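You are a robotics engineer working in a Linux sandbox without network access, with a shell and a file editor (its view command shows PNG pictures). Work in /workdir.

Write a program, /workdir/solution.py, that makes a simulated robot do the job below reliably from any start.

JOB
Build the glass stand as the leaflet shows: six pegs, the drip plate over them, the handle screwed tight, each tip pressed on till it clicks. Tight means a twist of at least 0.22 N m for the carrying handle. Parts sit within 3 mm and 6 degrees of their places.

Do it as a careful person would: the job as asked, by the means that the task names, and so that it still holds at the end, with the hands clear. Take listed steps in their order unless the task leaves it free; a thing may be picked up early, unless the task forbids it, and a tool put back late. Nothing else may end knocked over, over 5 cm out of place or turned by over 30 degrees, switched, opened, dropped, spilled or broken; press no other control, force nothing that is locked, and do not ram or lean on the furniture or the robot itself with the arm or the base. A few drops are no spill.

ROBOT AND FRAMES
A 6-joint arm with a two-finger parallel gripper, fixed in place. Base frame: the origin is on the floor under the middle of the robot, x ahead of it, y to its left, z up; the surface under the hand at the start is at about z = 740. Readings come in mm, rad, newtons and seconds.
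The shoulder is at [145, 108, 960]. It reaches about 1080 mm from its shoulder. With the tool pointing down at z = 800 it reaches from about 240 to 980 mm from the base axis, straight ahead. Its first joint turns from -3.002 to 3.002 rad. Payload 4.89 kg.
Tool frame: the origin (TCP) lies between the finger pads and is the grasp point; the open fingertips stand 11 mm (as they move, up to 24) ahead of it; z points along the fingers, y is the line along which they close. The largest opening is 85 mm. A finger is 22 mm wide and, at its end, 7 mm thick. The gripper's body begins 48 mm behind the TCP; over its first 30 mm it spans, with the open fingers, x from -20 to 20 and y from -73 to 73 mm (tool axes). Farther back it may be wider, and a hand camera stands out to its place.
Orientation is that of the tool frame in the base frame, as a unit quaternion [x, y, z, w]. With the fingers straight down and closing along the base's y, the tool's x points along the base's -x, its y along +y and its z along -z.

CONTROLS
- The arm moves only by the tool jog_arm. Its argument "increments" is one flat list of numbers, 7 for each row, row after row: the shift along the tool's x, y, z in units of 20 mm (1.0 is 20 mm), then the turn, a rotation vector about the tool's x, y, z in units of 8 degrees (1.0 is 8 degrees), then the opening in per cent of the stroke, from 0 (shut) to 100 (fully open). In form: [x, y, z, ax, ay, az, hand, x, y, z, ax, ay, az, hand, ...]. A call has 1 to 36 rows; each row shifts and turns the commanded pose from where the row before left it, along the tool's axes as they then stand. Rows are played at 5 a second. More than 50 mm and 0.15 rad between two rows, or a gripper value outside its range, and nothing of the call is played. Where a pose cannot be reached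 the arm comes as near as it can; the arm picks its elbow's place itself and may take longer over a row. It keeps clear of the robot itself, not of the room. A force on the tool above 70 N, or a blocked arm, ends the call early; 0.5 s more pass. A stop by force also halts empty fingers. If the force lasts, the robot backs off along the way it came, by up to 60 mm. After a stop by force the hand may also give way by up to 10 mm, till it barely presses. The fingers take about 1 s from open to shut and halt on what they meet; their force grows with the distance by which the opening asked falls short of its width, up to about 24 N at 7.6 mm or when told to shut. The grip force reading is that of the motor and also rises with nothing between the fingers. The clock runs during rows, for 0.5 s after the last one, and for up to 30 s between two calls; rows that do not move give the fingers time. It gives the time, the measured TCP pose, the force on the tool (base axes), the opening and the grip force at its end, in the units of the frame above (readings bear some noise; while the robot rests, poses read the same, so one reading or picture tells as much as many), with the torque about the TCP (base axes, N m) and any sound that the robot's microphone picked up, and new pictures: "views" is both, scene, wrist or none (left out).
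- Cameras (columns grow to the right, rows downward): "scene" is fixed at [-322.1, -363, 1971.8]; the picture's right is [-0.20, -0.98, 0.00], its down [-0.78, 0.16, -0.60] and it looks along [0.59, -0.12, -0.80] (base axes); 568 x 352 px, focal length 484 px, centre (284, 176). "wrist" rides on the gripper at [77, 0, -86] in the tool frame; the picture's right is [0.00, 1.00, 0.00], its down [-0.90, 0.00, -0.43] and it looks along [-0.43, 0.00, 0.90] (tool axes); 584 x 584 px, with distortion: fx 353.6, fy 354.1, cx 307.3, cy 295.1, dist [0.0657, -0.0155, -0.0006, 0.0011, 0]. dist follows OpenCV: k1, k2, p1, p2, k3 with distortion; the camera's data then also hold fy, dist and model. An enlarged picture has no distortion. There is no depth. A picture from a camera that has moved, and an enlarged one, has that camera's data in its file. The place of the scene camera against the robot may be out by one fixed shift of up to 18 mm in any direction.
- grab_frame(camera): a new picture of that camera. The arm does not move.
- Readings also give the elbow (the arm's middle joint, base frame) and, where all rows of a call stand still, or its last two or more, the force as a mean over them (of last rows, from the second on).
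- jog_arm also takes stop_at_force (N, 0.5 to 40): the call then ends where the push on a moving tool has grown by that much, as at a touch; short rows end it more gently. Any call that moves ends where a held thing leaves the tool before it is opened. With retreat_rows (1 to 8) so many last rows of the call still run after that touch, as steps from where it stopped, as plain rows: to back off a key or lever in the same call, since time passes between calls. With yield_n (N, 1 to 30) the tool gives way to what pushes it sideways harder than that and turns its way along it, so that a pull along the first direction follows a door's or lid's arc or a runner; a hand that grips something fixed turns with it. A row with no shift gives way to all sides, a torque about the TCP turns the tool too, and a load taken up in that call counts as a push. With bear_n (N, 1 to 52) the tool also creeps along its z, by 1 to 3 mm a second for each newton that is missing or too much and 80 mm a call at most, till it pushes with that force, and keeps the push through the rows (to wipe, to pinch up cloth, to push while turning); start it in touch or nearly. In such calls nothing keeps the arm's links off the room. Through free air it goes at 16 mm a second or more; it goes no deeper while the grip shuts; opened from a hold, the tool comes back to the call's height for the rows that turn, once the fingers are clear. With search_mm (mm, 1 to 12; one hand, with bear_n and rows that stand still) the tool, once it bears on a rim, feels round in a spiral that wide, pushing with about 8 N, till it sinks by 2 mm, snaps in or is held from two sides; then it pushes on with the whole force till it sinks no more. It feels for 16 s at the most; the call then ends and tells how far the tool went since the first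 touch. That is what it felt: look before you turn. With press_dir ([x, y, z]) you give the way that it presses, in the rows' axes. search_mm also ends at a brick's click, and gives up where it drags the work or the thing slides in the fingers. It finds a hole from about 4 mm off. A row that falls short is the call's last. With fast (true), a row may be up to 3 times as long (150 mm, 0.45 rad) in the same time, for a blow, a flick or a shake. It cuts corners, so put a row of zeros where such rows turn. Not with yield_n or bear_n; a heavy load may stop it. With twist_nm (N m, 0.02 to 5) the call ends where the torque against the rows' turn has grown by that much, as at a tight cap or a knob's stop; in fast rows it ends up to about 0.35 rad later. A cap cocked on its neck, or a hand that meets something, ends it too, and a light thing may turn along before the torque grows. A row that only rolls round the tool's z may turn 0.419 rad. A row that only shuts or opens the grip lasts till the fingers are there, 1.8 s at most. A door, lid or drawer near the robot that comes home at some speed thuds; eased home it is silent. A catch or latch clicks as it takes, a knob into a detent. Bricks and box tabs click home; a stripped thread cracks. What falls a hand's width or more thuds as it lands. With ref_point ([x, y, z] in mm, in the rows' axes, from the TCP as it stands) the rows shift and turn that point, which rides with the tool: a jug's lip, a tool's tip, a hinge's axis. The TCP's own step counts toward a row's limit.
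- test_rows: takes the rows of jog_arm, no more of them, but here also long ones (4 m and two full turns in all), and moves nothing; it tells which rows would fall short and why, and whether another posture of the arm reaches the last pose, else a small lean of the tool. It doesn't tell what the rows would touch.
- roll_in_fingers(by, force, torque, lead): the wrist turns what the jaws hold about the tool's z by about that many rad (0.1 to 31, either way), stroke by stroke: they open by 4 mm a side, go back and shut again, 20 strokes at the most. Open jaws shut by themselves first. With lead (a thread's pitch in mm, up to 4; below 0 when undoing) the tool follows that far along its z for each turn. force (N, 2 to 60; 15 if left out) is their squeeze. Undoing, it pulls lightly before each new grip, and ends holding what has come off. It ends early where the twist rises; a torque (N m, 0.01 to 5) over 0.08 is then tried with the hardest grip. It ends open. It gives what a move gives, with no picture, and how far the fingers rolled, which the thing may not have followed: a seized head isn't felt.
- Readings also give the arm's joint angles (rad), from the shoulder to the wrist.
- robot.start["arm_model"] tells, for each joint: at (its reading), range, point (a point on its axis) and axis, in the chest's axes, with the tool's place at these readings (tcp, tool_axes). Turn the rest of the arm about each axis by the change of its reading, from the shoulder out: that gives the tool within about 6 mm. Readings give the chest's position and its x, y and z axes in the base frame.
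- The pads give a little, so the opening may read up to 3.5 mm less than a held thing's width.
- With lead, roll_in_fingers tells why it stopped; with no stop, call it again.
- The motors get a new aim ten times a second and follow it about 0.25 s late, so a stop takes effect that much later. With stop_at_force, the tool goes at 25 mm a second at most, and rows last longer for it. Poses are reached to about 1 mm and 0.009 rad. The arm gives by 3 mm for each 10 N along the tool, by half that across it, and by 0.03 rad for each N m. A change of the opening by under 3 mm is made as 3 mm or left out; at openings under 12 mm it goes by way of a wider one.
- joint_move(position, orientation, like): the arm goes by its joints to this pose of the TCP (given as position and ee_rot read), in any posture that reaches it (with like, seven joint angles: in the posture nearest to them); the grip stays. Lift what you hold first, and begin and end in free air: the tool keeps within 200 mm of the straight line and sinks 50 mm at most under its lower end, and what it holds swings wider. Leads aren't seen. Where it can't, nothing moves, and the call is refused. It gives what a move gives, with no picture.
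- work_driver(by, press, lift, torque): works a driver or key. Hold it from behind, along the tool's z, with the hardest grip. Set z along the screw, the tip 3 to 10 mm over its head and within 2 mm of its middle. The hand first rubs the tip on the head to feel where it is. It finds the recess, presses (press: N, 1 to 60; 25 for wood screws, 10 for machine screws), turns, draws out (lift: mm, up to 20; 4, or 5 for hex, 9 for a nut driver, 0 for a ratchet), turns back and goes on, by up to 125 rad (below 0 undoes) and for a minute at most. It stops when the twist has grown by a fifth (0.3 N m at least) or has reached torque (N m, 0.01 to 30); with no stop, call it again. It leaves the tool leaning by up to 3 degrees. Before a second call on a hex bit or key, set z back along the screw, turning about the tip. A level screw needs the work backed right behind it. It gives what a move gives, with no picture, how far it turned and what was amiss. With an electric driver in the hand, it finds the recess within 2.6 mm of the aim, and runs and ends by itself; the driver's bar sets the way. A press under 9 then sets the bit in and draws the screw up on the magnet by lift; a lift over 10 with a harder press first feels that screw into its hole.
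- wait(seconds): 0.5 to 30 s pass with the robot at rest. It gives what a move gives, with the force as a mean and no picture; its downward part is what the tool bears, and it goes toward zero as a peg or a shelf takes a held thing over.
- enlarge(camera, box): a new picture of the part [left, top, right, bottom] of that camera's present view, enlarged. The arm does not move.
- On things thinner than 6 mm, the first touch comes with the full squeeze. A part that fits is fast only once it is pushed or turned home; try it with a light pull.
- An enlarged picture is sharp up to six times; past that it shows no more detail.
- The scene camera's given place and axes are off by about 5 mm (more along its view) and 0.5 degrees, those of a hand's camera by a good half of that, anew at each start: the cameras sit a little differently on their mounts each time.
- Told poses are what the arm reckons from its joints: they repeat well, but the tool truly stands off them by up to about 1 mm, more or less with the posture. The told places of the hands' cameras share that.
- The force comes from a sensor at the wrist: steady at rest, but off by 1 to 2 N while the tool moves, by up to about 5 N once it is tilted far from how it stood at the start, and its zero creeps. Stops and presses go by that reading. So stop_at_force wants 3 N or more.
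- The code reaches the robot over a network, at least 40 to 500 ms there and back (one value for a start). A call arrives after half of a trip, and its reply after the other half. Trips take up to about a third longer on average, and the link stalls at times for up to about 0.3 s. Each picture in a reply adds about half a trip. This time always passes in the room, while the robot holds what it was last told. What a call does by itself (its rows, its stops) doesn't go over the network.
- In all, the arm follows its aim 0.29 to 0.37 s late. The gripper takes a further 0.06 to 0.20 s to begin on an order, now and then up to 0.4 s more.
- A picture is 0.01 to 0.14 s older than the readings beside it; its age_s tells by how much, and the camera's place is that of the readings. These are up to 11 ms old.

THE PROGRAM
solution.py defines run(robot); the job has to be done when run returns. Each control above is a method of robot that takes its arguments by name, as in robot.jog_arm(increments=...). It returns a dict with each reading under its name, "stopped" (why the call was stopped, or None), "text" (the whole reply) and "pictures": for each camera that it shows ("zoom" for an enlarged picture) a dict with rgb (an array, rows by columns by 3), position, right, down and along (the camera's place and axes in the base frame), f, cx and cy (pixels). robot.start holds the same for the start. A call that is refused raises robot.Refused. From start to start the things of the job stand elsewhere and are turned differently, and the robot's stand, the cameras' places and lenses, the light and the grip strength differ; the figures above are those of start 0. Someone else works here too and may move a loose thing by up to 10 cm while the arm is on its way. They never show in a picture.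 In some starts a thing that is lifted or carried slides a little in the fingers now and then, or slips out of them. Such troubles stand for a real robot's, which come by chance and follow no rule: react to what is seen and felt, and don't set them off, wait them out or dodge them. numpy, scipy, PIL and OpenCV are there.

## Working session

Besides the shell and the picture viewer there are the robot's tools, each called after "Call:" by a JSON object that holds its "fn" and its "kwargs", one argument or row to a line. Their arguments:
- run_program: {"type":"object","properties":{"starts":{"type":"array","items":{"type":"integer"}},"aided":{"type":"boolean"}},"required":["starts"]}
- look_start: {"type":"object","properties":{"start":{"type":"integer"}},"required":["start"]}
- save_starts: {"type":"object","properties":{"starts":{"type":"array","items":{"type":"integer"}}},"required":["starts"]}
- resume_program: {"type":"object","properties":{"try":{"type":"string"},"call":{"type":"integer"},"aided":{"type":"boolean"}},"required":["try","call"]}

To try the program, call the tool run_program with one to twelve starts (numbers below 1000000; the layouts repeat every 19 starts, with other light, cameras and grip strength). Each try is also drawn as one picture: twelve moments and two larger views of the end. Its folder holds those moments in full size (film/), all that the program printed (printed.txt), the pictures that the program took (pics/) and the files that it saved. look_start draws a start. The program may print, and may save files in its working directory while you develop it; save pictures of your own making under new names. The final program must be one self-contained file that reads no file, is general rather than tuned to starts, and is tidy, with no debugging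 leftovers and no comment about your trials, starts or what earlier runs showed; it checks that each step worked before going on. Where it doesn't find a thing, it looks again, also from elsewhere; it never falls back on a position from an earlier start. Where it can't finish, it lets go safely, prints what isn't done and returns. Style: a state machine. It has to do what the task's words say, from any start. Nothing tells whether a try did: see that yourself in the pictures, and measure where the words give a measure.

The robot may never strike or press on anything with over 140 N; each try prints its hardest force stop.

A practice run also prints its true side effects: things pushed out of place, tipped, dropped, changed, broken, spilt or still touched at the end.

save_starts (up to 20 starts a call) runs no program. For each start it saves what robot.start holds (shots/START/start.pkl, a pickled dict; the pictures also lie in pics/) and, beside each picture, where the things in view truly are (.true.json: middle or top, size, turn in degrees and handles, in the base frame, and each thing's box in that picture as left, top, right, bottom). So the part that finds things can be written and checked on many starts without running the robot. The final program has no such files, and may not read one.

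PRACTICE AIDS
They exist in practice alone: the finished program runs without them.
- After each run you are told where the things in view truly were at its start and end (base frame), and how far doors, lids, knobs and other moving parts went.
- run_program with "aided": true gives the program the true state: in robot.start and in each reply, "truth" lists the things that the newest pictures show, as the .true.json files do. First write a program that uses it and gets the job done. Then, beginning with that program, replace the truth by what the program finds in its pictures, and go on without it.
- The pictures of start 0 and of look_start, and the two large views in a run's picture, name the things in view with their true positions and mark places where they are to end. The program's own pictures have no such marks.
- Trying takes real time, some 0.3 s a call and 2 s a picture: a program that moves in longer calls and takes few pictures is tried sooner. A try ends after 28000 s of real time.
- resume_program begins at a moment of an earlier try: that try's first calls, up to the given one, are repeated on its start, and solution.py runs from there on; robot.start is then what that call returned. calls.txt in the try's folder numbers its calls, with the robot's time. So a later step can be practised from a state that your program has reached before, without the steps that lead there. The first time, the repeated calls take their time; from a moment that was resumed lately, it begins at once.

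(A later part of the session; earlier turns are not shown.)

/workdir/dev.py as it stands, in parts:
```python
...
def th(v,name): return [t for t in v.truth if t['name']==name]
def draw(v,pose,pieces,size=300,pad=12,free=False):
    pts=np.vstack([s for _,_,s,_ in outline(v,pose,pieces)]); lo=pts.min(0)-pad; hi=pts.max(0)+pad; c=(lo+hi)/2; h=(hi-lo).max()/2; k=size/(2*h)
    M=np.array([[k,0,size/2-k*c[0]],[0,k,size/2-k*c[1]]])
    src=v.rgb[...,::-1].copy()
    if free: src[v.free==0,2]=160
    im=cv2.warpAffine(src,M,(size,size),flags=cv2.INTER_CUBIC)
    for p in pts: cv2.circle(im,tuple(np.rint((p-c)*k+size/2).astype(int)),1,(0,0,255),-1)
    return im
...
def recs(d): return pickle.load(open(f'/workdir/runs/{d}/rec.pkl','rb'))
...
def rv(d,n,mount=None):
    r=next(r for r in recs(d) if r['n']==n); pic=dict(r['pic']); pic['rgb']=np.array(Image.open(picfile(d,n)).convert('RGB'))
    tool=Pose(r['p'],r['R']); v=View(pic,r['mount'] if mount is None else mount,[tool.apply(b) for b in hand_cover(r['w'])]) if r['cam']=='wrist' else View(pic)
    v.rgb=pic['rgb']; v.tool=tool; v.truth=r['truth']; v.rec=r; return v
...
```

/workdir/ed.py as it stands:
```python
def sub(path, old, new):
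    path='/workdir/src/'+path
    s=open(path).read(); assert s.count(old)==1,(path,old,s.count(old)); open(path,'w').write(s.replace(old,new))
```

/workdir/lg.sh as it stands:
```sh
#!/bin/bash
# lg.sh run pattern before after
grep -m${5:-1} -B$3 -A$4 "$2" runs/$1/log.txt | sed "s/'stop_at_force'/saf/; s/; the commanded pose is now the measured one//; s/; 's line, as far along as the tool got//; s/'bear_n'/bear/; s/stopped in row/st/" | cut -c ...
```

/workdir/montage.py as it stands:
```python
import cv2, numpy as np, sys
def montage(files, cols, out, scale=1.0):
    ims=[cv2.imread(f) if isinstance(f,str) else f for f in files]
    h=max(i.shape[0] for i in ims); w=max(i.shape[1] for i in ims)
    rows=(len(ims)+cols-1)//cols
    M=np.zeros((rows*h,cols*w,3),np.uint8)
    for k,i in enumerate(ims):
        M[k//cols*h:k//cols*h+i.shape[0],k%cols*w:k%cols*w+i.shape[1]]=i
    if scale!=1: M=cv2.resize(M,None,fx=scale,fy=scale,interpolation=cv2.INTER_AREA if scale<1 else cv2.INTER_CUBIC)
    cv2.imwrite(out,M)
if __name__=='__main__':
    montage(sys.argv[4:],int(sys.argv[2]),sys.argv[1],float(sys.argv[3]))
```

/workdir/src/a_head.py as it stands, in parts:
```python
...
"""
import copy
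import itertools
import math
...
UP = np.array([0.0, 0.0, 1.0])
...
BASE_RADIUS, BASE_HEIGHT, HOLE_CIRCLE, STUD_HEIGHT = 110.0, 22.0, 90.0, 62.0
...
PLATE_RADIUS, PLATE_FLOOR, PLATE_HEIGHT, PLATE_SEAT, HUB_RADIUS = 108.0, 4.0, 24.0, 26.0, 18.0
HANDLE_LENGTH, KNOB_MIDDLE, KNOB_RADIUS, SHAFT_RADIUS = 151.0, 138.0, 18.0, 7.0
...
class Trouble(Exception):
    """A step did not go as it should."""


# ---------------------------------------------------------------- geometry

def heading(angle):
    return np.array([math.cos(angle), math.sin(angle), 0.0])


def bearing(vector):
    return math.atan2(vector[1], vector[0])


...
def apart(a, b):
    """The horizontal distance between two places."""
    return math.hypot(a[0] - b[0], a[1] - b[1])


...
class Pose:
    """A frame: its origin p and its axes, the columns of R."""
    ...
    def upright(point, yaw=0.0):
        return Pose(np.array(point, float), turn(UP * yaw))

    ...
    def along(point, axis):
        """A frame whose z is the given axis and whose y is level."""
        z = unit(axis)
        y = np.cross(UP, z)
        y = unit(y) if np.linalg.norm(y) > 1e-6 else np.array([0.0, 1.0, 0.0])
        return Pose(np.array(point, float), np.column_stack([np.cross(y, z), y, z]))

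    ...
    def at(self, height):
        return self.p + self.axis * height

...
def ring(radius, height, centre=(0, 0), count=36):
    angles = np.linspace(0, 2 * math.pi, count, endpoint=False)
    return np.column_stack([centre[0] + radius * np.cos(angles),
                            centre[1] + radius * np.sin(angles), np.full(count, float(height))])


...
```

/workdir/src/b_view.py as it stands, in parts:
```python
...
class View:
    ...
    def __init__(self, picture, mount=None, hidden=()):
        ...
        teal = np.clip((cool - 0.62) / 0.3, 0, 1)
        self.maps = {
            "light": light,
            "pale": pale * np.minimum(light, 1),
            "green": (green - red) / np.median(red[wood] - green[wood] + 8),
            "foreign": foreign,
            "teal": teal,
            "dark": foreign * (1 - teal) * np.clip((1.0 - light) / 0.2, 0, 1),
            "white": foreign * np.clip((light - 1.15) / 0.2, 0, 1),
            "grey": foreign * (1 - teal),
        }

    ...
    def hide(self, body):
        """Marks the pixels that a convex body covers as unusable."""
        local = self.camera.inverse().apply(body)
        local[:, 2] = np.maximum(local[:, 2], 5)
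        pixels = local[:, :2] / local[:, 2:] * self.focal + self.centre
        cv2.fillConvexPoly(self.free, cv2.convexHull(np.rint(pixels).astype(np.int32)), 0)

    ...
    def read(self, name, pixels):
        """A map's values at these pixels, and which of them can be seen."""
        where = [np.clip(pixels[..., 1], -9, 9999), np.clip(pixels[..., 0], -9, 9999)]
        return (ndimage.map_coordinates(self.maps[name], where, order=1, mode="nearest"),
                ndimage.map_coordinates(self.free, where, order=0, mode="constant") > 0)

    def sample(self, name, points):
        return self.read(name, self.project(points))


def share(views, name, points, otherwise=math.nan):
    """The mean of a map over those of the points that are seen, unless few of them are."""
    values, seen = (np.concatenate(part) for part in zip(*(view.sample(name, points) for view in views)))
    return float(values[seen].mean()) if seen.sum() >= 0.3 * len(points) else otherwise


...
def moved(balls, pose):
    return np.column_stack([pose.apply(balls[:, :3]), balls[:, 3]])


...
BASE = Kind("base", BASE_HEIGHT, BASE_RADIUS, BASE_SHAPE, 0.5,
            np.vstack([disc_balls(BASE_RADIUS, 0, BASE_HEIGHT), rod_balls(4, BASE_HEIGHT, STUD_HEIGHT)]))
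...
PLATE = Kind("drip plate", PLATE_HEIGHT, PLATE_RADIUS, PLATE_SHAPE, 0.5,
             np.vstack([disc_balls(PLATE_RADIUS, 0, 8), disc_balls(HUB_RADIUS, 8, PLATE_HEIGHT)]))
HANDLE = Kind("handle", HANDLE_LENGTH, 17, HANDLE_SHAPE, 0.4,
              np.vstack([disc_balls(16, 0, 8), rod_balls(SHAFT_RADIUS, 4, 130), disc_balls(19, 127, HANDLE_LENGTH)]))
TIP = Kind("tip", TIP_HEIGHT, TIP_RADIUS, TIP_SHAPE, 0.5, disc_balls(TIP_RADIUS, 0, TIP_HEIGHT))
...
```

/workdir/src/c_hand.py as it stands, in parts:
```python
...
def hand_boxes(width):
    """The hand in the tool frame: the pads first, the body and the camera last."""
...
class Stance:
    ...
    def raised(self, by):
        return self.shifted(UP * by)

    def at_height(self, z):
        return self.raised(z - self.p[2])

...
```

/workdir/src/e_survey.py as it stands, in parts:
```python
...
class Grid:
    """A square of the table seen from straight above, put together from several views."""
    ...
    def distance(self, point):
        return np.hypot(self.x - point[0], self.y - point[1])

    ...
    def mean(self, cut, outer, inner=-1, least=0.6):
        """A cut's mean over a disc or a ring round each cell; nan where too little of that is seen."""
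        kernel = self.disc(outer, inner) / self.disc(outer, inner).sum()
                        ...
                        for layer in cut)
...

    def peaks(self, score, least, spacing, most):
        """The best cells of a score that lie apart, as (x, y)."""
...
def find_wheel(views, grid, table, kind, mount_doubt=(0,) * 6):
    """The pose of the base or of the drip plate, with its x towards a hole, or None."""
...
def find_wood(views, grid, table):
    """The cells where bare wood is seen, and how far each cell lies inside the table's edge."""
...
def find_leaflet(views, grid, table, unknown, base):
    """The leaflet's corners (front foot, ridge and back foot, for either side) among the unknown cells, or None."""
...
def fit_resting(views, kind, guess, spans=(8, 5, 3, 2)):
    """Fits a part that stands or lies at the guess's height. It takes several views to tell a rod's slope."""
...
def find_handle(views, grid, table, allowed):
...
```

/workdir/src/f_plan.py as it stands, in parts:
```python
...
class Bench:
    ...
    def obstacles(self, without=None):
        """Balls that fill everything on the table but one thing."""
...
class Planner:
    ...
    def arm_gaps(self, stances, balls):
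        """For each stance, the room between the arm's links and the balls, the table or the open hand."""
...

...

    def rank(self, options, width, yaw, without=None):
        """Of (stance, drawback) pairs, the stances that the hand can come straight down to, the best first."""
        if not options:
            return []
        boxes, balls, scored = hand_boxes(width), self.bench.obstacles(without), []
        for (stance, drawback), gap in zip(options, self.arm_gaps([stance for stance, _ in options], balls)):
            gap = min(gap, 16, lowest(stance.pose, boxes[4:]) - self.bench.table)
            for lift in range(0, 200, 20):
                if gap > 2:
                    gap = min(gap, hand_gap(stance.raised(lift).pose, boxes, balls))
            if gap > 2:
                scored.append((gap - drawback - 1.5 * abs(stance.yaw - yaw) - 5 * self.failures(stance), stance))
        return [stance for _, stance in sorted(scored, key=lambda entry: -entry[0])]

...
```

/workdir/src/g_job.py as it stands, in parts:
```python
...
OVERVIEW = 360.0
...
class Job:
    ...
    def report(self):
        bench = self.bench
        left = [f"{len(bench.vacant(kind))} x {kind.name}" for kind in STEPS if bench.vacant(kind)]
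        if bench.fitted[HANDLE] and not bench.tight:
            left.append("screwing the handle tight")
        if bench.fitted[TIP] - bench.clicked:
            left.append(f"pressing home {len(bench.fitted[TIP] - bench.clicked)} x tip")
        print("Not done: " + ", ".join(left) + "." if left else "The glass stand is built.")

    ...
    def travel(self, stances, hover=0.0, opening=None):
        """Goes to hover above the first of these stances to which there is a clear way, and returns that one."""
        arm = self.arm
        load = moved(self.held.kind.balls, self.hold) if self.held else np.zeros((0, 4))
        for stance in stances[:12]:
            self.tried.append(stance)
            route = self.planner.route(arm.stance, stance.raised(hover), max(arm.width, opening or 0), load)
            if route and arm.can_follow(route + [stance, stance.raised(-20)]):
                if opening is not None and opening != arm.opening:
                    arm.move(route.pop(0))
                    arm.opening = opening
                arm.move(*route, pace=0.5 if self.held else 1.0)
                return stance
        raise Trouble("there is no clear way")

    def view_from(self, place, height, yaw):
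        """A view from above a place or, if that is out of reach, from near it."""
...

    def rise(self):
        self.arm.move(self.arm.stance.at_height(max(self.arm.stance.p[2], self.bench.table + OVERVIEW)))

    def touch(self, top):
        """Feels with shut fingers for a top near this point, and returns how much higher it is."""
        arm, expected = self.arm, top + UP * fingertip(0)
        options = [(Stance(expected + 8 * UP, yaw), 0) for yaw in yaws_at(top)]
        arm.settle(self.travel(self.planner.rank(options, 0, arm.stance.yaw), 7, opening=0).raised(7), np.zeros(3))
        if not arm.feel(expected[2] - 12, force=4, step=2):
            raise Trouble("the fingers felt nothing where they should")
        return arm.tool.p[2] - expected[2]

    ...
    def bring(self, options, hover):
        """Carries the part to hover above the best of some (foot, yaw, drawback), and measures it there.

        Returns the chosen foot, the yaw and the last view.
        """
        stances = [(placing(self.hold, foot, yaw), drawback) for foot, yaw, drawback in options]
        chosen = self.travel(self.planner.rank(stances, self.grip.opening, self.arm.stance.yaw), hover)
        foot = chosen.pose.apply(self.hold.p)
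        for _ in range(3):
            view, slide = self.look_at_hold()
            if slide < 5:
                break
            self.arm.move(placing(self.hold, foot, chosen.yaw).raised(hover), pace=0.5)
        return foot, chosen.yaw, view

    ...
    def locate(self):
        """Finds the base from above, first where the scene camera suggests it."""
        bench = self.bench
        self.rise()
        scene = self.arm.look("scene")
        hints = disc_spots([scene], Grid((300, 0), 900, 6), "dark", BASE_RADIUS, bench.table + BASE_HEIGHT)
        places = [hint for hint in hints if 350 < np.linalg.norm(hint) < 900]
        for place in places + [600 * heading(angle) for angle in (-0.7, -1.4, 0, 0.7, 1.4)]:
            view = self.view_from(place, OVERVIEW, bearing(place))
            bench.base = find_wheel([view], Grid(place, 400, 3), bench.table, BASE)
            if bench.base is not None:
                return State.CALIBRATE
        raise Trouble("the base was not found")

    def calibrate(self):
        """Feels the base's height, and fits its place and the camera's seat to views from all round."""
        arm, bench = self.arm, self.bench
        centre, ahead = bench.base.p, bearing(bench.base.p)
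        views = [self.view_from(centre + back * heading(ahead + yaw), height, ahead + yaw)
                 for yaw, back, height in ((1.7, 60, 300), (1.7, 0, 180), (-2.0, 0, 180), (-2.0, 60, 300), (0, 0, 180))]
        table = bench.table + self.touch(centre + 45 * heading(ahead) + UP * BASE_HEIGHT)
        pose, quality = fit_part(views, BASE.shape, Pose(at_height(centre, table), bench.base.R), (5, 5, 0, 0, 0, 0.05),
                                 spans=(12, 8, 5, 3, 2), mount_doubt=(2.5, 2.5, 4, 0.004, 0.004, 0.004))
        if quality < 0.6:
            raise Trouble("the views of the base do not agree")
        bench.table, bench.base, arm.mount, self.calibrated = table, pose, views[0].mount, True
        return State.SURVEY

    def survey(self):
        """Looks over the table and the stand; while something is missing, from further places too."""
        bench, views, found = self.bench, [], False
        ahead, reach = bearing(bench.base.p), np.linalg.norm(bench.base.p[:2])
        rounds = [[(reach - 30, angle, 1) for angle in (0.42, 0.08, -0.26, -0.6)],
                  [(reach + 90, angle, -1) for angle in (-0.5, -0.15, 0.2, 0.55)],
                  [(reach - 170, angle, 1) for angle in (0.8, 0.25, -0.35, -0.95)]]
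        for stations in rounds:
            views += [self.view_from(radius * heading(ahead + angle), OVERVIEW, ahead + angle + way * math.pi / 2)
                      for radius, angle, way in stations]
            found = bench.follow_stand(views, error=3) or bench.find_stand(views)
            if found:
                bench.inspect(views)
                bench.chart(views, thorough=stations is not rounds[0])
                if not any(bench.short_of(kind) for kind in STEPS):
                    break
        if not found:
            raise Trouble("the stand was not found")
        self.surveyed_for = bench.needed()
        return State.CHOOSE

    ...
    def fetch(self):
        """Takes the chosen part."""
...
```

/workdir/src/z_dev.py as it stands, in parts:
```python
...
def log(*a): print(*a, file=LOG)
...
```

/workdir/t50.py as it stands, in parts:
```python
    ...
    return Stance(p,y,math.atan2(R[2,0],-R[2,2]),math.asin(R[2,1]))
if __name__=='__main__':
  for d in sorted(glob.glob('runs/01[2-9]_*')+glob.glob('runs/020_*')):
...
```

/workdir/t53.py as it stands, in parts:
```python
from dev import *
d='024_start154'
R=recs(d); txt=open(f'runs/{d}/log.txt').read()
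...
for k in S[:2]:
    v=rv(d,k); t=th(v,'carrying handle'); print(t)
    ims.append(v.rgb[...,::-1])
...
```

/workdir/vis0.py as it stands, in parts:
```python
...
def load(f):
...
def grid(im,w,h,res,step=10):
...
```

View /workdir/v1.png

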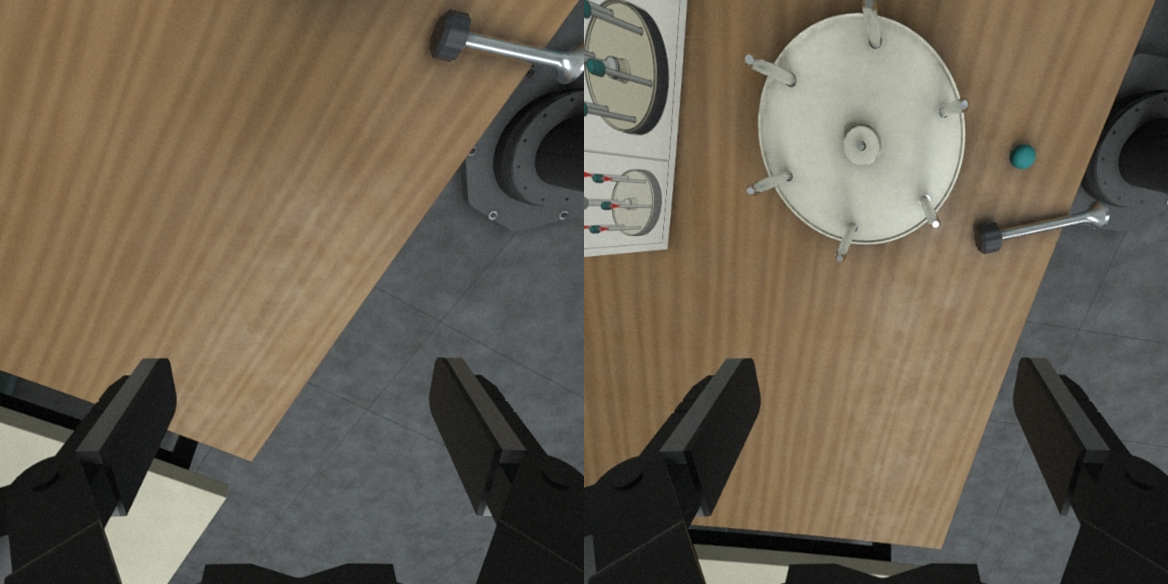

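```bash
cd /workdir && for s in 150 151 153; do echo "--- $s"; awk '/TEST DROP tip/{f=1} f' runs/024_start$s/log.txt | grep "loose\|TROUBLE\|TEST DROP\|^== \(fetch\|set_\)" | sed "s/fitted.*'tip': \[.*\]} //; s/ missing.*//; s/'tip', //g" | head -24 | cut -c1-170; done; python3 - <<'P'
import pickle
for s in (150,151,153):
    R=pickle.load(open(f'/workdir/runs/024_start{s}/rec.pkl','rb')); seen=set()
    for r in R:
        for t in r['truth'] or []:
            if t['name']=='peg tip' and (t['tilt']>10 and t['centre'][2]<790):
                k=tuple(round(x/15) for x in t['centre'])
                if k not in seen: seen.add(k); print(s,r['n'],t['centre'],t['tilt'])
P
```

```text
--- 150
TEST DROP tip 2 110 0.4 0
!! TROUBLE set_tip test drop
  loose [(591, -650, 750, 0), (219, -643, 750, 0), (323, -556, 750, 0), (250, -480, 750, 0), (639, -334, 750, 0)]
== fetch #353 [815.4] tip[ 591. -650.  750.]
== set_tip #360 [831.7] 
== fetch #368 [850.3] tip[ 323. -556.  750.]
== set_tip #376 [866.4] 
== fetch #385 [890.1] tip[ 250. -480.  750.]
== set_tip #392 [906.4] 
TEST DROP tip 5 190 0.85 0
!! TROUBLE set_tip test drop
  loose [(218, -643, 750, 0), (454, -505, 752, 90), (639, -334, 750, 0)]
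== fetch #412 [946.1] tip[ 218. -643.  750.]
== set_tip #419 [961.7] 
== fetch #430 [986.9] tip[ 639. -334.  750.]
!! TROUBLE fetch there is no room to take the tip
  loose [(454, -503, 752, 90), (640, -335, 750, 0)]
== fetch #446 [1021.2] tip[ 454. -503.  752.]
== set_down #455 [1042.9] 
!! TROUBLE set_down the arm did not get where it was sent (stopped in row 11: the held thing left the tool; the commanded pose is now the measured one)
  loose [(497, -507, 750, 0), (649, -329, 752, 90)]
== fetch #473 [1079.5] tip[ 497. -507.  750.]
!! TROUBLE fetch the views of the tip do not agree
  loose [(497, -507, 750, 0), (649, -330, 752, 90)]
--- 151
TEST DROP tip 2 110 0.4 0
!! TROUBLE set_tip test drop
  loose [(401, -778, 750, 0), (165, -741, 750, 0), (151, -660, 750, 0), (69, -522, 750, 0), (388, -560, 752, 90)]
== fetch #360 [688.8] tip[ 401. -778.  750.]
== set_tip #369 [703.9] 
== fetch #379 [722.5] tip[ 151. -660.  750.]
== set_tip #385 [733.4] 
== fetch #396 [756.4] tip[  69. -522.  750.]
== set_tip #404 [771.3] 
TEST DROP tip 5 190 0.85 0
!! TROUBLE set_tip test drop
  loose [(165, -742, 750, 0), (346, -498, 750, 0), (389, -559, 752, 90)]
== fetch #424 [803.2] tip[ 346. -498.  750.]
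== set_tip #433 [818.0] 
== fetch #444 [839.0] tip[ 165. -742.  750.]
== set_tip #452 [852.2] 
== fetch #463 [874.3] tip[ 389. -559.  752.]
!! TROUBLE fetch there is no room to take the tip
  loose [(388, -559, 752, 90)]
== fetch #479 [904.4] tip[ 388. -559.  752.]
!! TROUBLE fetch there is no room to take the tip
!! TROUBLE survey there is no clear way
!! TROUBLE survey there is no clear way
!! TROUBLE survey there is no clear way
--- 153
TEST DROP tip 2 110 0.4 0
!! TROUBLE set_tip test drop
  loose [(213, -505, 751, 0), (153, -524, 751, 0), (435, -810, 751, 0), (502, -710, 751, 0)]
== fetch #380 [709.7] tip[ 502. -710.  751.]
== set_tip #389 [727.6] 
== fetch #399 [745.0] tip[ 213. -505.  751.]
== set_tip #407 [758.2] 
== fetch #418 [780.6] tip[ 153. -524.  751.]
== set_tip #424 [793.0] 
TEST DROP tip 5 190 0.85 0
!! TROUBLE set_tip test drop
  loose [(435, -810, 751, 0), (419, -497, 751, 0)]
== fetch #472 [871.6] tip[ 419. -497.  751.]
== set_tip #481 [889.9] 
== fetch #490 [904.8] tip[ 435. -810.  751.]
== set_tip #498 [917.5] 
!! TROUBLE choose no tip was found
  loose []
!! TROUBLE choose no tip was found
  loose []
!! TROUBLE choose no tip was found
  loose []
!! TROUBLE choose no tip was found
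  loose []
150 403 [454.0, -504.0, 752.0] 87
151 351 [389.0, -558.0, 752.0] 90
```

```bash
cd /workdir && W=170 ./lg.sh 024_start150 "== fetch #446" 0 40 | grep -v "^  fit tip q0.[0-6]" | head -30; python3 - <<'P'
from dev import *
d='024_start150'
ns=[r['n'] for r in recs(d) if 446<r['n']<456]; ims=[]
for n in ns[-1:]:
    v=rv(d,n); print(n,[t for t in th(v,'peg tip') if t['centre'][2]<790]); ims.append(v.rgb[...,::-1])
n=[r['n'] for r in recs(d) if 473<r['n']<490 and r['state']=='fetch'][0]
v=rv(d,n); print(n,[t for t in th(v,'peg tip') if t['centre'][2]<790]); ims.append(v.rgb[...,::-1])
cv2.imwrite('v1.png',np.hstack(ims))
P
```

```text
== fetch #446 [1021.2] tip[ 454. -503.  752.]
  #448 [1025.6] 2r g100  p[242.8, -664.9, 1100.1] F[0.4, 0.2, 1.0] Tz-0.02 w85.3 j6 -1.847 
  #449 [1032.2] 27r g52  p[447.8, -492.3, 834.2] F[-1.0, -0.7, 0.2] Tz0.08 w44.8 j6 0.592 
  #450 pic
  fit tip q1.00 d[2.84 4.28 0.  ] tool[ 35.56 -18.19  74.71] ax[766.87  13.78] err[-0.13  1.    0.36] tilt 90.0/87
  fit tip q1.00 d[-3.62  4.27  0.  ] tool[ 35.56 -18.16  74.73] ax[766.81  13.45] err[-0.1   0.99  0.36] tilt 90.0/87
  fit tip q0.71 d[-1.06  2.03  0.  ] tool[43.53 -9.01 71.7 ] ax[ -39.7  -937.61] err[-0.99  0.58  0.36] tilt 90.0/87
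  fit tip q0.90 d[-2.92  1.22  0.  ] tool[ 48.54 -17.97  63.84] ax[-767.08  -14.93] err[-0.34 -3.06  0.36] tilt 90.0/87
  fit tip q0.79 d[3.55 1.18 0.  ] tool[ 48.51 -17.99  63.87] ax[-765.39   -6.05] err[-0.26 -3.11  0.36] tilt 90.0/87
  #451 [1034.8] 3r g52  p[447.0, -491.6, 815.6] F[-0.6, -0.4, 0.6] Tz0.03 w44.8 j6 0.607 
  #452 [1036.3] 2r g52  p[448.4, -491.5, 815.7] F[-0.5, -0.8, 0.7] Tz0.03 w44.8 j6 0.611 
  #453 [1037.8] 2r g52  p[447.6, -490.9, 815.6] F[-0.6, -0.7, 0.6] Tz0.04 w44.8 j6 0.609 
  #454 [1040.7] 9r g52 {saf: 5} p[447.6, -490.7, 774.0] F[-0.4, -0.6, 0.8] Tz0.01 w44.8 j6 0.609 
  #455 [1042.9] 2r g0  p[447.2, -490.2, 774.6] F[-1.4, 0.1, 2.8] Tz0.04 w21.3 j6 0.609 
== set_down #455 [1042.9] 
  #457 [1046.6] 36r g0  p[445.5, -489.6, 862.8] F[-0.6, -0.6, -0.1] Tz0.04 w0.0 j6 0.654 heard: thud ; st 11: the held thing left the tool
!! TROUBLE set_down the arm did not get where it was sent (st 11: the held thing left the tool)
== recover #457 [1046.6] 
  #458 [1048.6] 2r g21  p[445.7, -489.5, 863.0] F[-0.7, -0.4, 0.2] Tz0.04 w18.1 j6 0.654 
  #459 [1051.8] 10r g21  p[445.6, -489.2, 1099.2] F[-0.6, -0.2, -0.3] Tz0.01 w18.1 j6 0.654 
== survey #459 [1051.8] 
  #461 [1053.9] 2r g21  p[445.6, -489.2, 1099.2] F[-0.6, -0.6, -0.2] Tz0.02 w18.1 j6 0.654 
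  #462 [1062.2] 36r g100  p[694.3, -141.8, 1099.5] F[0.3, -0.6, 0.6] Tz-0.02 w85.3 j6 -1.798 
  #463 [1063.7] 2r g100  p[694.3, -141.8, 1099.5] F[0.3, -0.7, 0.6] Tz-0.02 w85.3 j6 -1.798 
  #464 pic
  #466 [1068.9] 14r g100  p[606.6, -364.6, 1100.4] F[0.1, -0.6, 0.9] Tz-0.02 w85.3 j6 -1.82 
  #467 pic
  #469 [1074.2] 14r g100  p[450.5, -545.8, 1100.2] F[0.1, -0.3, 1.2] Tz-0.02 w85.3 j6 -1.841 
  #470 pic
  #472 [1079.5] 14r g100  p[242.3, -665.1, 1100.5] F[0.3, -0.3, 1.4] Tz-0.02 w85.3 j6 -1.848 
450 [{'name': 'peg tip', 'centre': [623.0, -352.0, 780.0], 'size': [25.0, 25.0, 21.0], 'yaw': 1.0, 'tilt': 0, 'foot_top_z': [770.0, 791.0]}, {'name': 'peg tip', 'centre': [454.0, -504.0, 752.0], 'size': [25.0, 25.0, 21.0], 'yaw': -10.0, 'tilt': 87, 'foot_top_z': [735.0, 769.0]}]
477 [{'name': 'peg tip', 'centre': [623.0, -352.0, 780.0], 'size': [25.0, 25.0, 21.0], 'yaw': 1.0, 'tilt': 0, 'foot_top_z': [770.0, 791.0]}, {'name': 'peg tip', 'centre': [496.0, -508.0, 750.0], 'size': [25.0, 25.0, 21.0], 'yaw': 95.0, 'tilt': 0, 'foot_top_z': [740.0, 761.0]}]
```

View /workdir/v1.png

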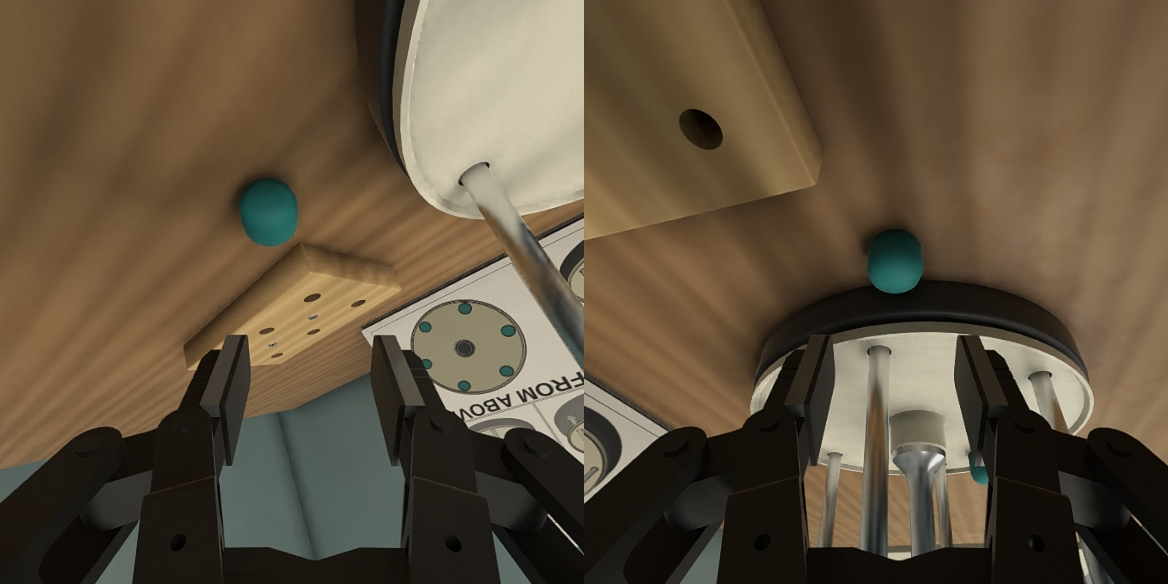

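```bash
cd /workdir && W=150 ./lg.sh 024_start150 "== fetch #473" 0 44 | awk '/fit tip/{c++; if(c==1||$3>"q0.7")print; next}{c=0;print}' | head -30; python3 - <<'P'
from dev import *
d='024_start150'
ims=[]
for n in [r['n'] for r in recs(d) if 473<r['n']<490 and r['state']=='fetch']:
    v=rv(d,n); p=Pose.upright([496,-508,740]); 
    pose,q=fit_resting([v],TIP,p,(14,8,5,3,2)); print(n,pose.p,q)
    ims.append(draw(v,pose,TIP.shape,300))
cv2.imwrite('v1.png',np.hstack(ims))
P
```

```text
== fetch #473 [1079.5] tip[ 497. -507.  750.]
  #475 [1083.7] 2r g100  p[242.3, -665.1, 1100.5] F[0.3, -0.1, 1.6] Tz-0.02 w85.3 j6 -1.848 
  #476 [1088.2] 17r g52  p[490.3, -510.9, 817.9] F[-0.7, -0.1, 0.7] Tz-0.01 w44.3 j6 -1.749 
  #477 pic
  fit tip q0.75 d[-1.47 -1.29  0.  ] tool[24.89  0.18 74.17] ax[-384.57   -3.23] err[-0.85 -0.2   0.36] tilt 0.0/0
  fit tip q0.75 d[-0.48 -4.32  0.  ] tool[30.86  1.86 58.14] ax[-911.3  -158.03] err[-2.02 -0.8   2.36] tilt 90.0/0
  fit tip q0.75 d[-0.81 -1.15  0.  ] tool[30.9  -1.57 58.13] ax[-913.66  143.93] err[-1.9  -1.04  2.36] tilt 90.0/0
  fit tip q0.85 d[-5.05  2.86  0.  ] tool[14.4  -0.09 65.  ] ax[922.53  33.83] err[-4.68 -2.25  2.36] tilt 90.0/0
  fit tip q0.92 d[-3.23 -2.93  0.  ] tool[14.38  0.33 65.01] ax[922.85 -24.47] err[-4.56 -2.4   2.36] tilt 90.0/0
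  #479 [1092.6] 9r g52  p[481.3, -517.4, 827.4] F[-0.2, -0.5, -0.7] Tz0.02 w44.3 j6 -1.951 
  #480 pic
  fit tip q0.83 d[3.13 1.72 0.  ] tool[44.31  0.81 77.14] ax[-644.73   -2.11] err[-1.44 -0.68  0.36] tilt 0.0/0
  fit tip q0.75 d[-1.11 -5.47  0.  ] tool[46.01  2.09 59.35] ax[-758.15 -125.89] err[-3.45 -1.9   2.36] tilt 90.0/0
  fit tip q0.81 d[-1.85 -1.33  0.  ] tool[45.99 -0.3  59.38] ax[-761.36   91.03] err[-3.32 -1.96  2.36] tilt 90.0/0
  fit tip q0.75 d[-6.04  0.93  0.  ] tool[45.91 -2.18 59.44] ax[-738.29  260.87] err[-3.46 -2.16  2.36] tilt 90.0/0
  fit tip q0.73 d[-4.38 -3.44  0.  ] tool[32.48  1.   70.76] ax[764.01 -33.78] err[-6.13 -3.67  2.36] tilt 90.0/0
  #482 [1097.2] 9r g52  p[488.3, -512.4, 818.6] F[-0.1, -0.6, 0.6] Tz0.03 w44.3 j6 -1.761 
  #483 pic
  fit tip q0.75 d[0.79 0.33 0.  ] tool[23.41 -0.2  75.62] ax[-392.28    2.23] err[-0.65 -0.35  0.36] tilt 0.0/0
  fit tip q0.75 d[-0.42 -4.64  0.  ] tool[29.33  1.28 59.5 ] ax[-911.65 -134.11] err[-1.86 -0.99  2.36] tilt 90.0/0
  fit tip q0.77 d[-0.82 -1.17  0.  ] tool[29.3  -1.86 59.51] ax[-910.31  142.7 ] err[-1.72 -1.18  2.36] tilt 90.0/0
  fit tip q0.88 d[-5.05  2.9   0.  ] tool[12.83 -0.4  66.54] ax[919.42  31.32] err[-4.44 -2.43  2.36] tilt 90.0/0
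  fit tip q0.92 d[-3.55 -2.55  0.  ] tool[12.9   0.48 66.51] ax[916.57 -83.36] err[-4.32 -2.73  2.36] tilt 90.0/0
!! TROUBLE fetch the views of the tip do not agree
== recover #483 [1097.2] 
  #484 [1100.0] 2r g73  p[488.3, -512.3, 818.7] F[-0.1, -0.6, 0.6] Tz0.02 w62.4 j6 -1.761 
  #485 [1103.3] 11r g73  p[489.3, -511.3, 1099.8] F[-0.4, -0.4, -0.4] Tz0.0 w62.4 j6 -1.759 
477 [ 495.07 -508.24  740.  ] 0.75
480 [ 494.44 -508.76  740.  ] 0.8541666666666666
483 [ 495.28 -508.39  740.  ] 0.75
```

View /workdir/v1.png

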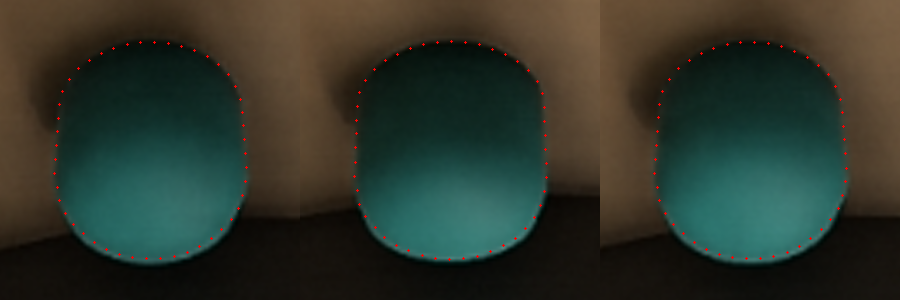

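```bash
cd /workdir && cat > t54.py <<'P'
from dev import *
import re
qs=[]
for d in sorted(glob.glob('runs/017_*')+glob.glob('runs/02[03]_*')):
    txt=open(d+'/log.txt').read()
    for m in re.finditer(r'== fetch[^\n]*tip.*?(?=\n==)',txt,re.S):
        for k in re.finditer(r'pic\n  fit tip q([\d.]+)',m.group(0)): qs.append(float(k.group(1)))
    if re.search(r"\('tip', \d+, -?\d+, \d+, 90\)",txt): print('lying in',d)
qs=np.array(qs); print(len(qs),np.sort(qs)[:25])
for d,lo,hi,c in (('024_start150',395,470,(454,-504)),('024_start151',345,520,(389,-558)),('024_start150',460,540,(496,-508)),('024_start151',410,424,(346,-498)),('024_start153',430,472,(419,-497))):
    R=[r for r in recs(d) if lo<r['n']<hi]; groups=[]
    for r in R:
        if r['state']=='survey':
            if not groups or len(groups[-1])==4: groups.append([])
            groups[-1].append(r['n'])
        elif r['state']=='fetch' and apart(r['p'],c)<40: groups.append([r['n']]*4)
    for g in groups[:7]:
        vs=[rv(d,n) for n in sorted(set(g))]
        if not any(apart(t['centre'],c)<5 for v in vs for t in th(v,'peg tip')): continue
        sp=(5,3,2) if len(vs)>1 else (14,8,5,3,2)
        p,q=fit_resting(vs,TIP,Pose.upright([*c,739.6]),sp)
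        L=[fit_resting(vs,TIP,Pose.along(at_height(p.p,752.1)-a*10.5,a),(5,3,2)) for a in ring(1,0,count=10)]
        L.sort(key=lambda f:-f[1])
        print(d,c,len(vs),'stand',round(q,2),'lying',[(round(f[1],2),round(math.degrees(bearing(f[0].axis)))) for f in L[:4]])
P
python3 t54.py
```

```text
170 [0.69 0.98 0.98 0.98 1.   1.   1.   1.   1.   1.   1.   1.   1.   1.   1.   1.   1.   1.   1.   1.   1.   1.   1.   1.   1.  ]
024_start150 (454, -504) 4 stand 0.66 lying [(0.9, -91), (0.89, 86), (0.89, 92), (0.89, -94)]
024_start150 (454, -504) 4 stand 0.65 lying [(0.88, 89), (0.85, -96), (0.84, 87), (0.84, -92)]
024_start150 (454, -504) 1 stand 0.5 lying [(1.0, 87), (1.0, 88), (0.88, -93), (0.88, -92)]
024_start151 (389, -558) 4 stand 0.71 lying [(0.92, -131), (0.92, -130), (0.91, 149), (0.9, -41)]
024_start151 (389, -558) 4 stand 0.68 lying [(0.91, 52), (0.91, 51), (0.9, -130), (0.88, -40)]
024_start151 (389, -558) 4 stand 0.68 lying [(0.91, 50), (0.9, 145), (0.9, -129), (0.89, -28)]
024_start151 (389, -558) 4 stand 0.68 lying [(0.93, 53), (0.92, 50), (0.92, -131), (0.91, -128)]
024_start151 (389, -558) 4 stand 0.6 lying [(0.84, 50), (0.83, 53), (0.8, -37), (0.78, 142)]
024_start151 (389, -558) 3 stand 0.69 lying [(0.88, -125), (0.83, 55), (0.81, 139), (0.79, 55)]
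024_start150 (496, -508) 4 stand 0.85 lying [(0.9, 26), (0.87, 26), (0.85, -71), (0.84, 129)]
024_start150 (496, -508) 1 stand 0.75 lying [(0.9, -153), (0.85, -148), (0.75, 21), (0.73, 38)]
024_start150 (496, -508) 1 stand 0.83 lying [(0.81, 22), (0.77, 36), (0.75, -147), (0.73, 46)]
024_start150 (496, -508) 1 stand 0.75 lying [(0.92, -146), (0.9, -151), (0.71, 22), (0.71, 38)]
024_start150 (496, -508) 4 stand 0.85 lying [(0.89, 25), (0.88, -73), (0.86, -43), (0.84, 131)]
024_start150 (496, -508) 1 stand 0.73 lying [(0.92, -131), (0.88, -132), (0.75, 53), (0.71, 39)]
024_start150 (496, -508) 1 stand 0.77 lying [(0.92, 50), (0.88, -135), (0.83, -135), (0.81, 37)]
024_start151 (346, -498) 3 stand 0.99 lying [(0.87, -31), (0.85, 79), (0.85, 142), (0.84, -1)]
024_start153 (419, -497) 4 stand 0.86 lying [(0.84, 12), (0.84, 26), (0.83, -71), (0.83, -136)]
024_start153 (419, -497) 4 stand 0.61 lying [(0.59, -111), (0.56, -67), (0.55, -70), (0.52, 147)]
024_start153 (419, -497) 3 stand 1.0 lying [(0.96, 173), (0.92, -11), (0.92, 24), (0.9, 160)]
```

```bash
cd /workdir && python3 - <<'P'
from ed import sub
sub('a_head.py','import copy\n','import contextlib\nimport copy\n')
sub('a_head.py','''    """A step did not go as it should."""
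''','''    """A step did not go as it should."""


class NoWay(Trouble):
    """The arm has no clear way to where it should go, and has not moved."""
''')
sub('g_job.py','raise Trouble("there is no clear way")','raise NoWay("there is no clear way")')
sub('g_job.py','''    def rise(self):''','''    def views_from(self, stations):
        """The views from those of some (place, height, yaw) to which there is a way."""
        views = []
        for station in stations:
            with contextlib.suppress(NoWay):
                views.append(self.view_from(*station))
        if not views:
            raise Trouble("there is no way to a place to look from")
        return views

    def rise(self):''')
sub('g_job.py','''        views = [self.view_from(centre + back * heading(ahead + yaw), height, ahead + yaw)
                 for yaw, back, height in ((1.7, 60, 300), (1.7, 0, 180), (-2.0, 0, 180), (-2.0, 60, 300), (0, 0, 180))]
''','''        stations = (1.7, 60, 300), (1.7, 0, 180), (-2.0, 0, 180), (-2.0, 60, 300), (0, 0, 180)
        views = self.views_from((centre + back * heading(ahead + yaw), height, ahead + yaw)
                                for yaw, back, height in stations)
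''')
sub('g_job.py','''            views += [self.view_from(radius * heading(ahead + angle), OVERVIEW, ahead + angle + way * math.pi / 2)
                      for radius, angle, way in stations]
''','''            views += self.views_from((radius * heading(ahead + angle), OVERVIEW, ahead + angle + way * math.pi / 2)
                                     for radius, angle, way in stations)
''')
sub('g_job.py','''            view = self.view_from(place, OVERVIEW, bearing(place))
            bench.base = find_wheel([view], Grid(place, 400, 3), bench.table, BASE)
''','''            with contextlib.suppress(NoWay):
                view = self.view_from(place, OVERVIEW, bearing(place))
                bench.base = find_wheel([view], Grid(place, 400, 3), bench.table, BASE)
''')
sub('g_job.py','''        bench = self.bench
        self.rise()
''','''        bench = self.bench
        bench.base = None
        self.rise()
''')
sub('f_plan.py','''    def rank(self, options, width, yaw, without=None):
        """Of (stance, drawback) pairs, the stances that the hand can come straight down to, the best first."""
        if not options:
            return []
        boxes, balls, scored = hand_boxes(width), self.bench.obstacles(without), []
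        for (stance, drawback), gap in zip(options, self.arm_gaps([stance for stance, _ in options], balls)):
''','''    def rank(self, options, width, yaw, hover, without=None):
        """Of (stance, drawback) pairs, the stances that the hand can come down to from hover, the best first."""
        if not options:
            return []
        boxes, balls, scored = hand_boxes(width), self.bench.obstacles(without), []
        gaps = np.minimum(*(self.arm_gaps([stance.raised(lift) for stance, _ in options], balls) for lift in (0, hover)))
        for (stance, drawback), gap in zip(options, gaps):
''')
sub('g_job.py','self.planner.rank(options, 0, arm.stance.yaw), 7, opening=0)','self.planner.rank(options, 0, arm.stance.yaw, 7), 7, opening=0)')
sub('g_job.py','self.planner.rank(stances, self.grip.opening, self.arm.stance.yaw), hover)','self.planner.rank(stances, self.grip.opening, self.arm.stance.yaw, hover), hover)')
P
cat > t55.py <<'P'
from dev import *
import re
def find_handle2(views, grid, table, allowed):
    def knobs(z):
        cut = grid.cut(views, "black", z)
        return grid.peaks((grid.mean(cut, 12) - grid.mean(cut, 33, 25)) * allowed, 0.3, 30, 3)
    guesses = [Pose.upright(at_height(spot, table)) for spot in knobs(table + KNOB_MIDDLE)]
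    for spot in knobs(table + KNOB_RADIUS):
        knob = at_height(spot, table + KNOB_RADIUS)
        ways = ring(1, 0, count=90)
        def strip(way, off):
            side=np.cross(UP,way)
            return share(views,'grey',[knob + r*way + o*side for r in range(25,80,5) for o in off],0)
        scores=[strip(w,(-4,0,4))-max(strip(w,(14,)),strip(w,(-14,))) for w in ways]
        way=ways[np.argmax(scores)]
        guesses.append(Pose.along(knob + way*KNOB_MIDDLE, -way))
    fits = [fit_resting(views, HANDLE, guess, (12, 8, 5, 3, 2)) for guess in guesses]
    return fits
def groups(d):
    G=[];prev=None
    for r in recs(d):
        if r['state']=='survey':
            if prev!='survey' or len(G[-1])==4: G.append([])
            G[-1].append(r['n'])
        prev=r['state']
    return G
if __name__=='__main__':
    d='024_start154'; v=rv(d,216)
    L=v.maps['light']; 
    for nm,p in (('knob',(405,236)),('floor',(540,330)),('robotbase',(545,150)),('wood',(300,350)),('tip',(438,156))): print(nm,L[p[1]-2:p[1]+3,p[0]-2:p[0]+3].mean().round(2))
    out=[]
    for d in sorted(glob.glob('runs/017_*')):
        d=d[5:]; g=groups(d)[0]; vs=[rv(d,n) for n in g]
        t=[t for v in vs for t in th(v,'carrying handle')][0]; c=np.array(t['centre'])
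        best=max((share(vs,'dark',ring(6,0,count=8)+c+a*62,0),tuple(a)) for a in ring(1,0,count=72)); k=c+np.array(best[1])*62 if t['tilt']>45 else c+62*UP
        vals=[v.sample('light',ring(7,0,count=12)+k) for v in vs]
        print(d,[round(float(a[s].mean()),2) for a,s in vals if s.sum()>8], 'floor',[round(float(np.median(a[s])),2) for a,s in (v.sample('light',ring(60,740,(300,-100))) for v in vs) if s.sum()>5])
P
python3 t55.py
```

```text
knob 0.63
floor 0.9
robotbase 0.21
wood 1.24
tip 0.95
017_start68 [0.53, 0.58, 0.5] floor [0.83, 0.89, 1.05]
017_start69 [0.55, 0.58] floor [0.75, 0.86, 0.95, 1.09]
017_start70 [0.53, 0.82, 0.61] floor [0.74, 0.87, 1.04, 1.16]
017_start71 [0.45, 0.5, 0.44] floor [0.35, 0.87, 0.94, 1.12]
017_start72 [0.63, 0.48] floor [0.83]
017_start73 [0.63, 0.57] floor [0.36, 0.89, 0.98, 1.15]
017_start74 [0.49, 0.54, 0.49] floor [0.81]
017_start83 [0.52, 0.43] floor [0.75, 0.91, 0.99]
```

```bash
cd /workdir && python3 - <<'P'
from ed import sub
sub('b_view.py','''            "white":''','''            "black": foreign * (1 - teal) * np.clip((0.8 - light) / 0.15, 0, 1),
            "white":''') if '"white":' in open('src/b_view.py').read() else sub('a_head.py','''            "white":''','''            "black": foreign * (1 - teal) * np.clip((0.8 - light) / 0.15, 0, 1),
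            "white":''')
P
grep -n '"black"' src/*.py; cat > t56.py <<'P'
from t55 import *
from multiprocessing import Pool
def prep(d,g):
    txt=open(f'/workdir/runs/{d}/log.txt').read(); m=re.search(r'table ([\d.]+) base \[(.*?)\]',txt)
    table=float(m.group(1)); base=np.array(m.group(2).split(),float)
    views=[rv(d,n) for n in g]; grid=Grid(base,620,2.5); wood,inside=find_wood(views,grid,table)
    allowed=(inside>0)&(grid.distance(base)>BASE_RADIUS+2)
    plate=find_wheel(views,grid,table,PLATE)
    if plate is not None: allowed&=grid.distance(plate.p)>PLATE_RADIUS+2
    lf=find_leaflet(views,grid,table,allowed&~wood,base)
    for v in views if lf is not None else (): v.hide(lf.reshape(-1,3))
    return views,grid,table,allowed,inside
def one(a):
    d,g=a; views,grid,table,allowed,inside=prep(d,g)
    old=find_handle(views,grid,table,allowed); fits=sorted(find_handle2(views,grid,table,allowed),key=lambda f:-f[1])
    T=[t for v in views for t in v.truth or [] if t['name']=='carrying handle']
    ref=np.array(T[0]['centre']) if T else old[0].middle if old else np.zeros(3)
    return f"{d} {g[0]} old {[round(np.linalg.norm(t.middle-ref)) for t in old]} new "+' '.join(f"{np.linalg.norm(p.at(75.5)-ref):.0f}/q{q:.2f}" for p,q in fits[:4])
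if __name__=='__main__':
    J=[]
    for d in sorted(glob.glob('runs/017_*')+glob.glob('runs/02[03]_*')):
        d=d[5:]; G=groups(d); J+=[(d,G[0]),(d,G[2])]
    G=groups('024_start154'); J+=[('024_start154',g) for g in G[3:14] if len(g)==4]
    with Pool(4) as p: O=p.map(one,J)
    for a,b in zip(O[::2],O[1::2]+['']): print(a[4:],'|',b[13:])
P
nproc; python3 t56.py
```

```text
src/b_view.py:38:            "black": foreign * (1 - teal) * np.clip((0.8 - light) / 0.15, 0, 1),
2
start68 32 old [1] new 1/q0.70 707/q0.52 469/q0.41 699/q0.33 | 64 old [1] new 1/q0.64 466/q0.38 698/q0.37 677/q0.32
start69 30 old [4] new 4/q0.63 910/q0.39 720/q0.33 750/q0.30 | 59 old [3] new 3/q0.70 982/q0.33 713/q0.31 997/q0.29
start70 32 old [1] new 1/q0.91 651/q0.59 543/q0.26 425/q0.23 | 69 old [1] new 1/q0.89 426/q0.29 543/q0.27 697/q0.26
start71 30 old [2] new 2/q0.71 665/q0.41 346/q0.27 671/q0.26 | 64 old [2] new 2/q0.67 685/q0.48 356/q0.26 663/q0.24
start72 32 old [1] new 2/q0.73 603/q0.52 607/q0.40 411/q0.36 | 60 old [2] new 2/q0.73 632/q0.37 607/q0.36 485/q0.21
start73 30 old [2] new 2/q0.75 710/q0.50 757/q0.35 549/q0.30 | 60 old [2] new 2/q0.72 709/q0.37 754/q0.33 550/q0.28
start74 30 old [1] new 1/q0.72 839/q0.55 705/q0.36 659/q0.25 | 60 old [1] new 1/q0.78 790/q0.37 607/q0.28 681/q0.28
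start83 30 old [1] new 1/q0.71 679/q0.40 497/q0.28 558/q0.25 | 62 old [1] new 1/q0.72 748/q0.49 495/q0.23 546/q0.20
start114 30 old [0] new 0/q0.83 525/q0.41 628/q0.33 425/q0.29 | 160 old [0] new 0/q0.79 629/q0.34 603/q0.33 411/q0.32
start115 32 old [0] new 0/q0.73 933/q0.46 771/q0.33 987/q0.33 | 161 old [0] new 0/q0.72 943/q0.45 893/q0.33 761/q0.33
start116 30 old [0] new 0/q0.75 649/q0.33 540/q0.29 775/q0.25 | 155 old [0] new 0/q0.74 656/q0.48 538/q0.31 776/q0.30
start117 30 old [0] new 0/q0.74 644/q0.55 554/q0.55 472/q0.31 | 162 old [0] new 0/q0.66 651/q0.47 622/q0.42 471/q0.26
start118 32 old [0] new 8/q0.53 666/q0.41 866/q0.33 669/q0.33 | 167 old [0] new 0/q0.81 814/q0.50 665/q0.40 930/q0.33
start119 32 old [0] new 0/q0.71 799/q0.46 831/q0.39 572/q0.35 | 166 old [0] new 0/q0.72 769/q0.49 804/q0.43 574/q0.36
start120 32 old [0] new 4/q0.60 433/q0.34 632/q0.30 595/q0.28 | 168 old [0] new 2/q0.71 633/q0.36 433/q0.29 428/q0.26
start121 30 old [0] new 822/q0.76 3/q0.58 672/q0.35 546/q0.26 | 158 old [0] new 821/q0.89 3/q0.60 675/q0.37 548/q0.24
start122 30 old [0] new 0/q0.70 732/q0.51 691/q0.38 465/q0.37 | 160 old [0] new 0/q0.72 696/q0.53 660/q0.42 563/q0.37
start123 32 old [0] new 7/q0.52 591/q0.24 661/q0.24 703/q0.22 | 161 old [0] new 7/q0.52 646/q0.28 736/q0.26 704/q0.24
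start124 30 old [0] new 0/q0.74 643/q0.58 371/q0.29 492/q0.26 | 161 old [0] new 0/q0.71 644/q0.58 486/q0.36 370/q0.24
start125 32 old [0] new 0/q0.66 77/q0.27 705/q0.23 712/q0.20 | 164 old [0] new 0/q0.68 77/q0.24 628/q0.22 709/q0.18
start126 32 old [0] new 1018/q0.82 0/q0.69 893/q0.44 779/q0.33 | 165 old [0] new 0/q0.73 1015/q0.69 897/q0.38 792/q0.33
start127 32 old [0] new 0/q0.81 530/q0.27 692/q0.26 416/q0.26 | 169 old [0] new 0/q0.74 695/q0.30 527/q0.29 668/q0.23
start128 30 old [0] new 0/q0.75 579/q0.42 366/q0.26 351/q0.24 | 159 old [0] new 0/q0.74 556/q0.34 363/q0.27 551/q0.24
start129 30 old [0] new 0/q0.70 752/q0.67 594/q0.31 540/q0.25 | 167 old [0] new 0/q0.71 750/q0.70 593/q0.37 486/q0.23
start130 30 old [] new 911/q0.71 1395/q0.59 1369/q0.39 1265/q0.30 | 146 old [] new 911/q0.75 1362/q0.53 1265/q0.37 1383/q0.27
start131 32 old [0] new 0/q0.79 888/q0.56 748/q0.42 685/q0.36 | 163 old [0] new 0/q0.77 709/q0.32 687/q0.31 918/q0.27
start132 30 old [0] new 0/q0.86 520/q0.41 334/q0.35 500/q0.35 | 143 old [0] new 0/q0.72 649/q0.33 641/q0.30 60/q0.27
start141 30 old [0] new 0/q0.72 723/q0.39 528/q0.36 694/q0.33 | 160 old [0] new 0/q0.72 678/q0.71 786/q0.35 530/q0.35
start154 187 old [3] new 3/q0.73 718/q0.50 533/q0.31 485/q0.30 | 213 old [] new 736/q0.73 3/q0.71 731/q0.40 482/q0.36
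start154 226 old [] new 6/q0.78 778/q0.68 634/q0.40 143/q0.31 | 241 old [] new 2/q0.73 743/q0.62 495/q0.35 732/q0.35
start154 254 old [60] new 7/q0.71 771/q0.54 633/q0.33 107/q0.33 | 267 old [3] new 3/q0.79 472/q0.39 564/q0.31 490/q0.29
start154 281 old [489] new 2/q0.68 746/q0.67 677/q0.41 493/q0.37 | 300 old [56] new 2/q0.75 741/q0.57 735/q0.43 537/q0.35
start154 313 old [760] new 6/q0.74 773/q0.41 632/q0.40 551/q0.23 | 328 old [] new 3/q0.69 815/q0.69 732/q0.34 486/q0.31
start154 341 old [759] new 6/q0.71 633/q0.44 102/q0.38 146/q0.27 | 
```

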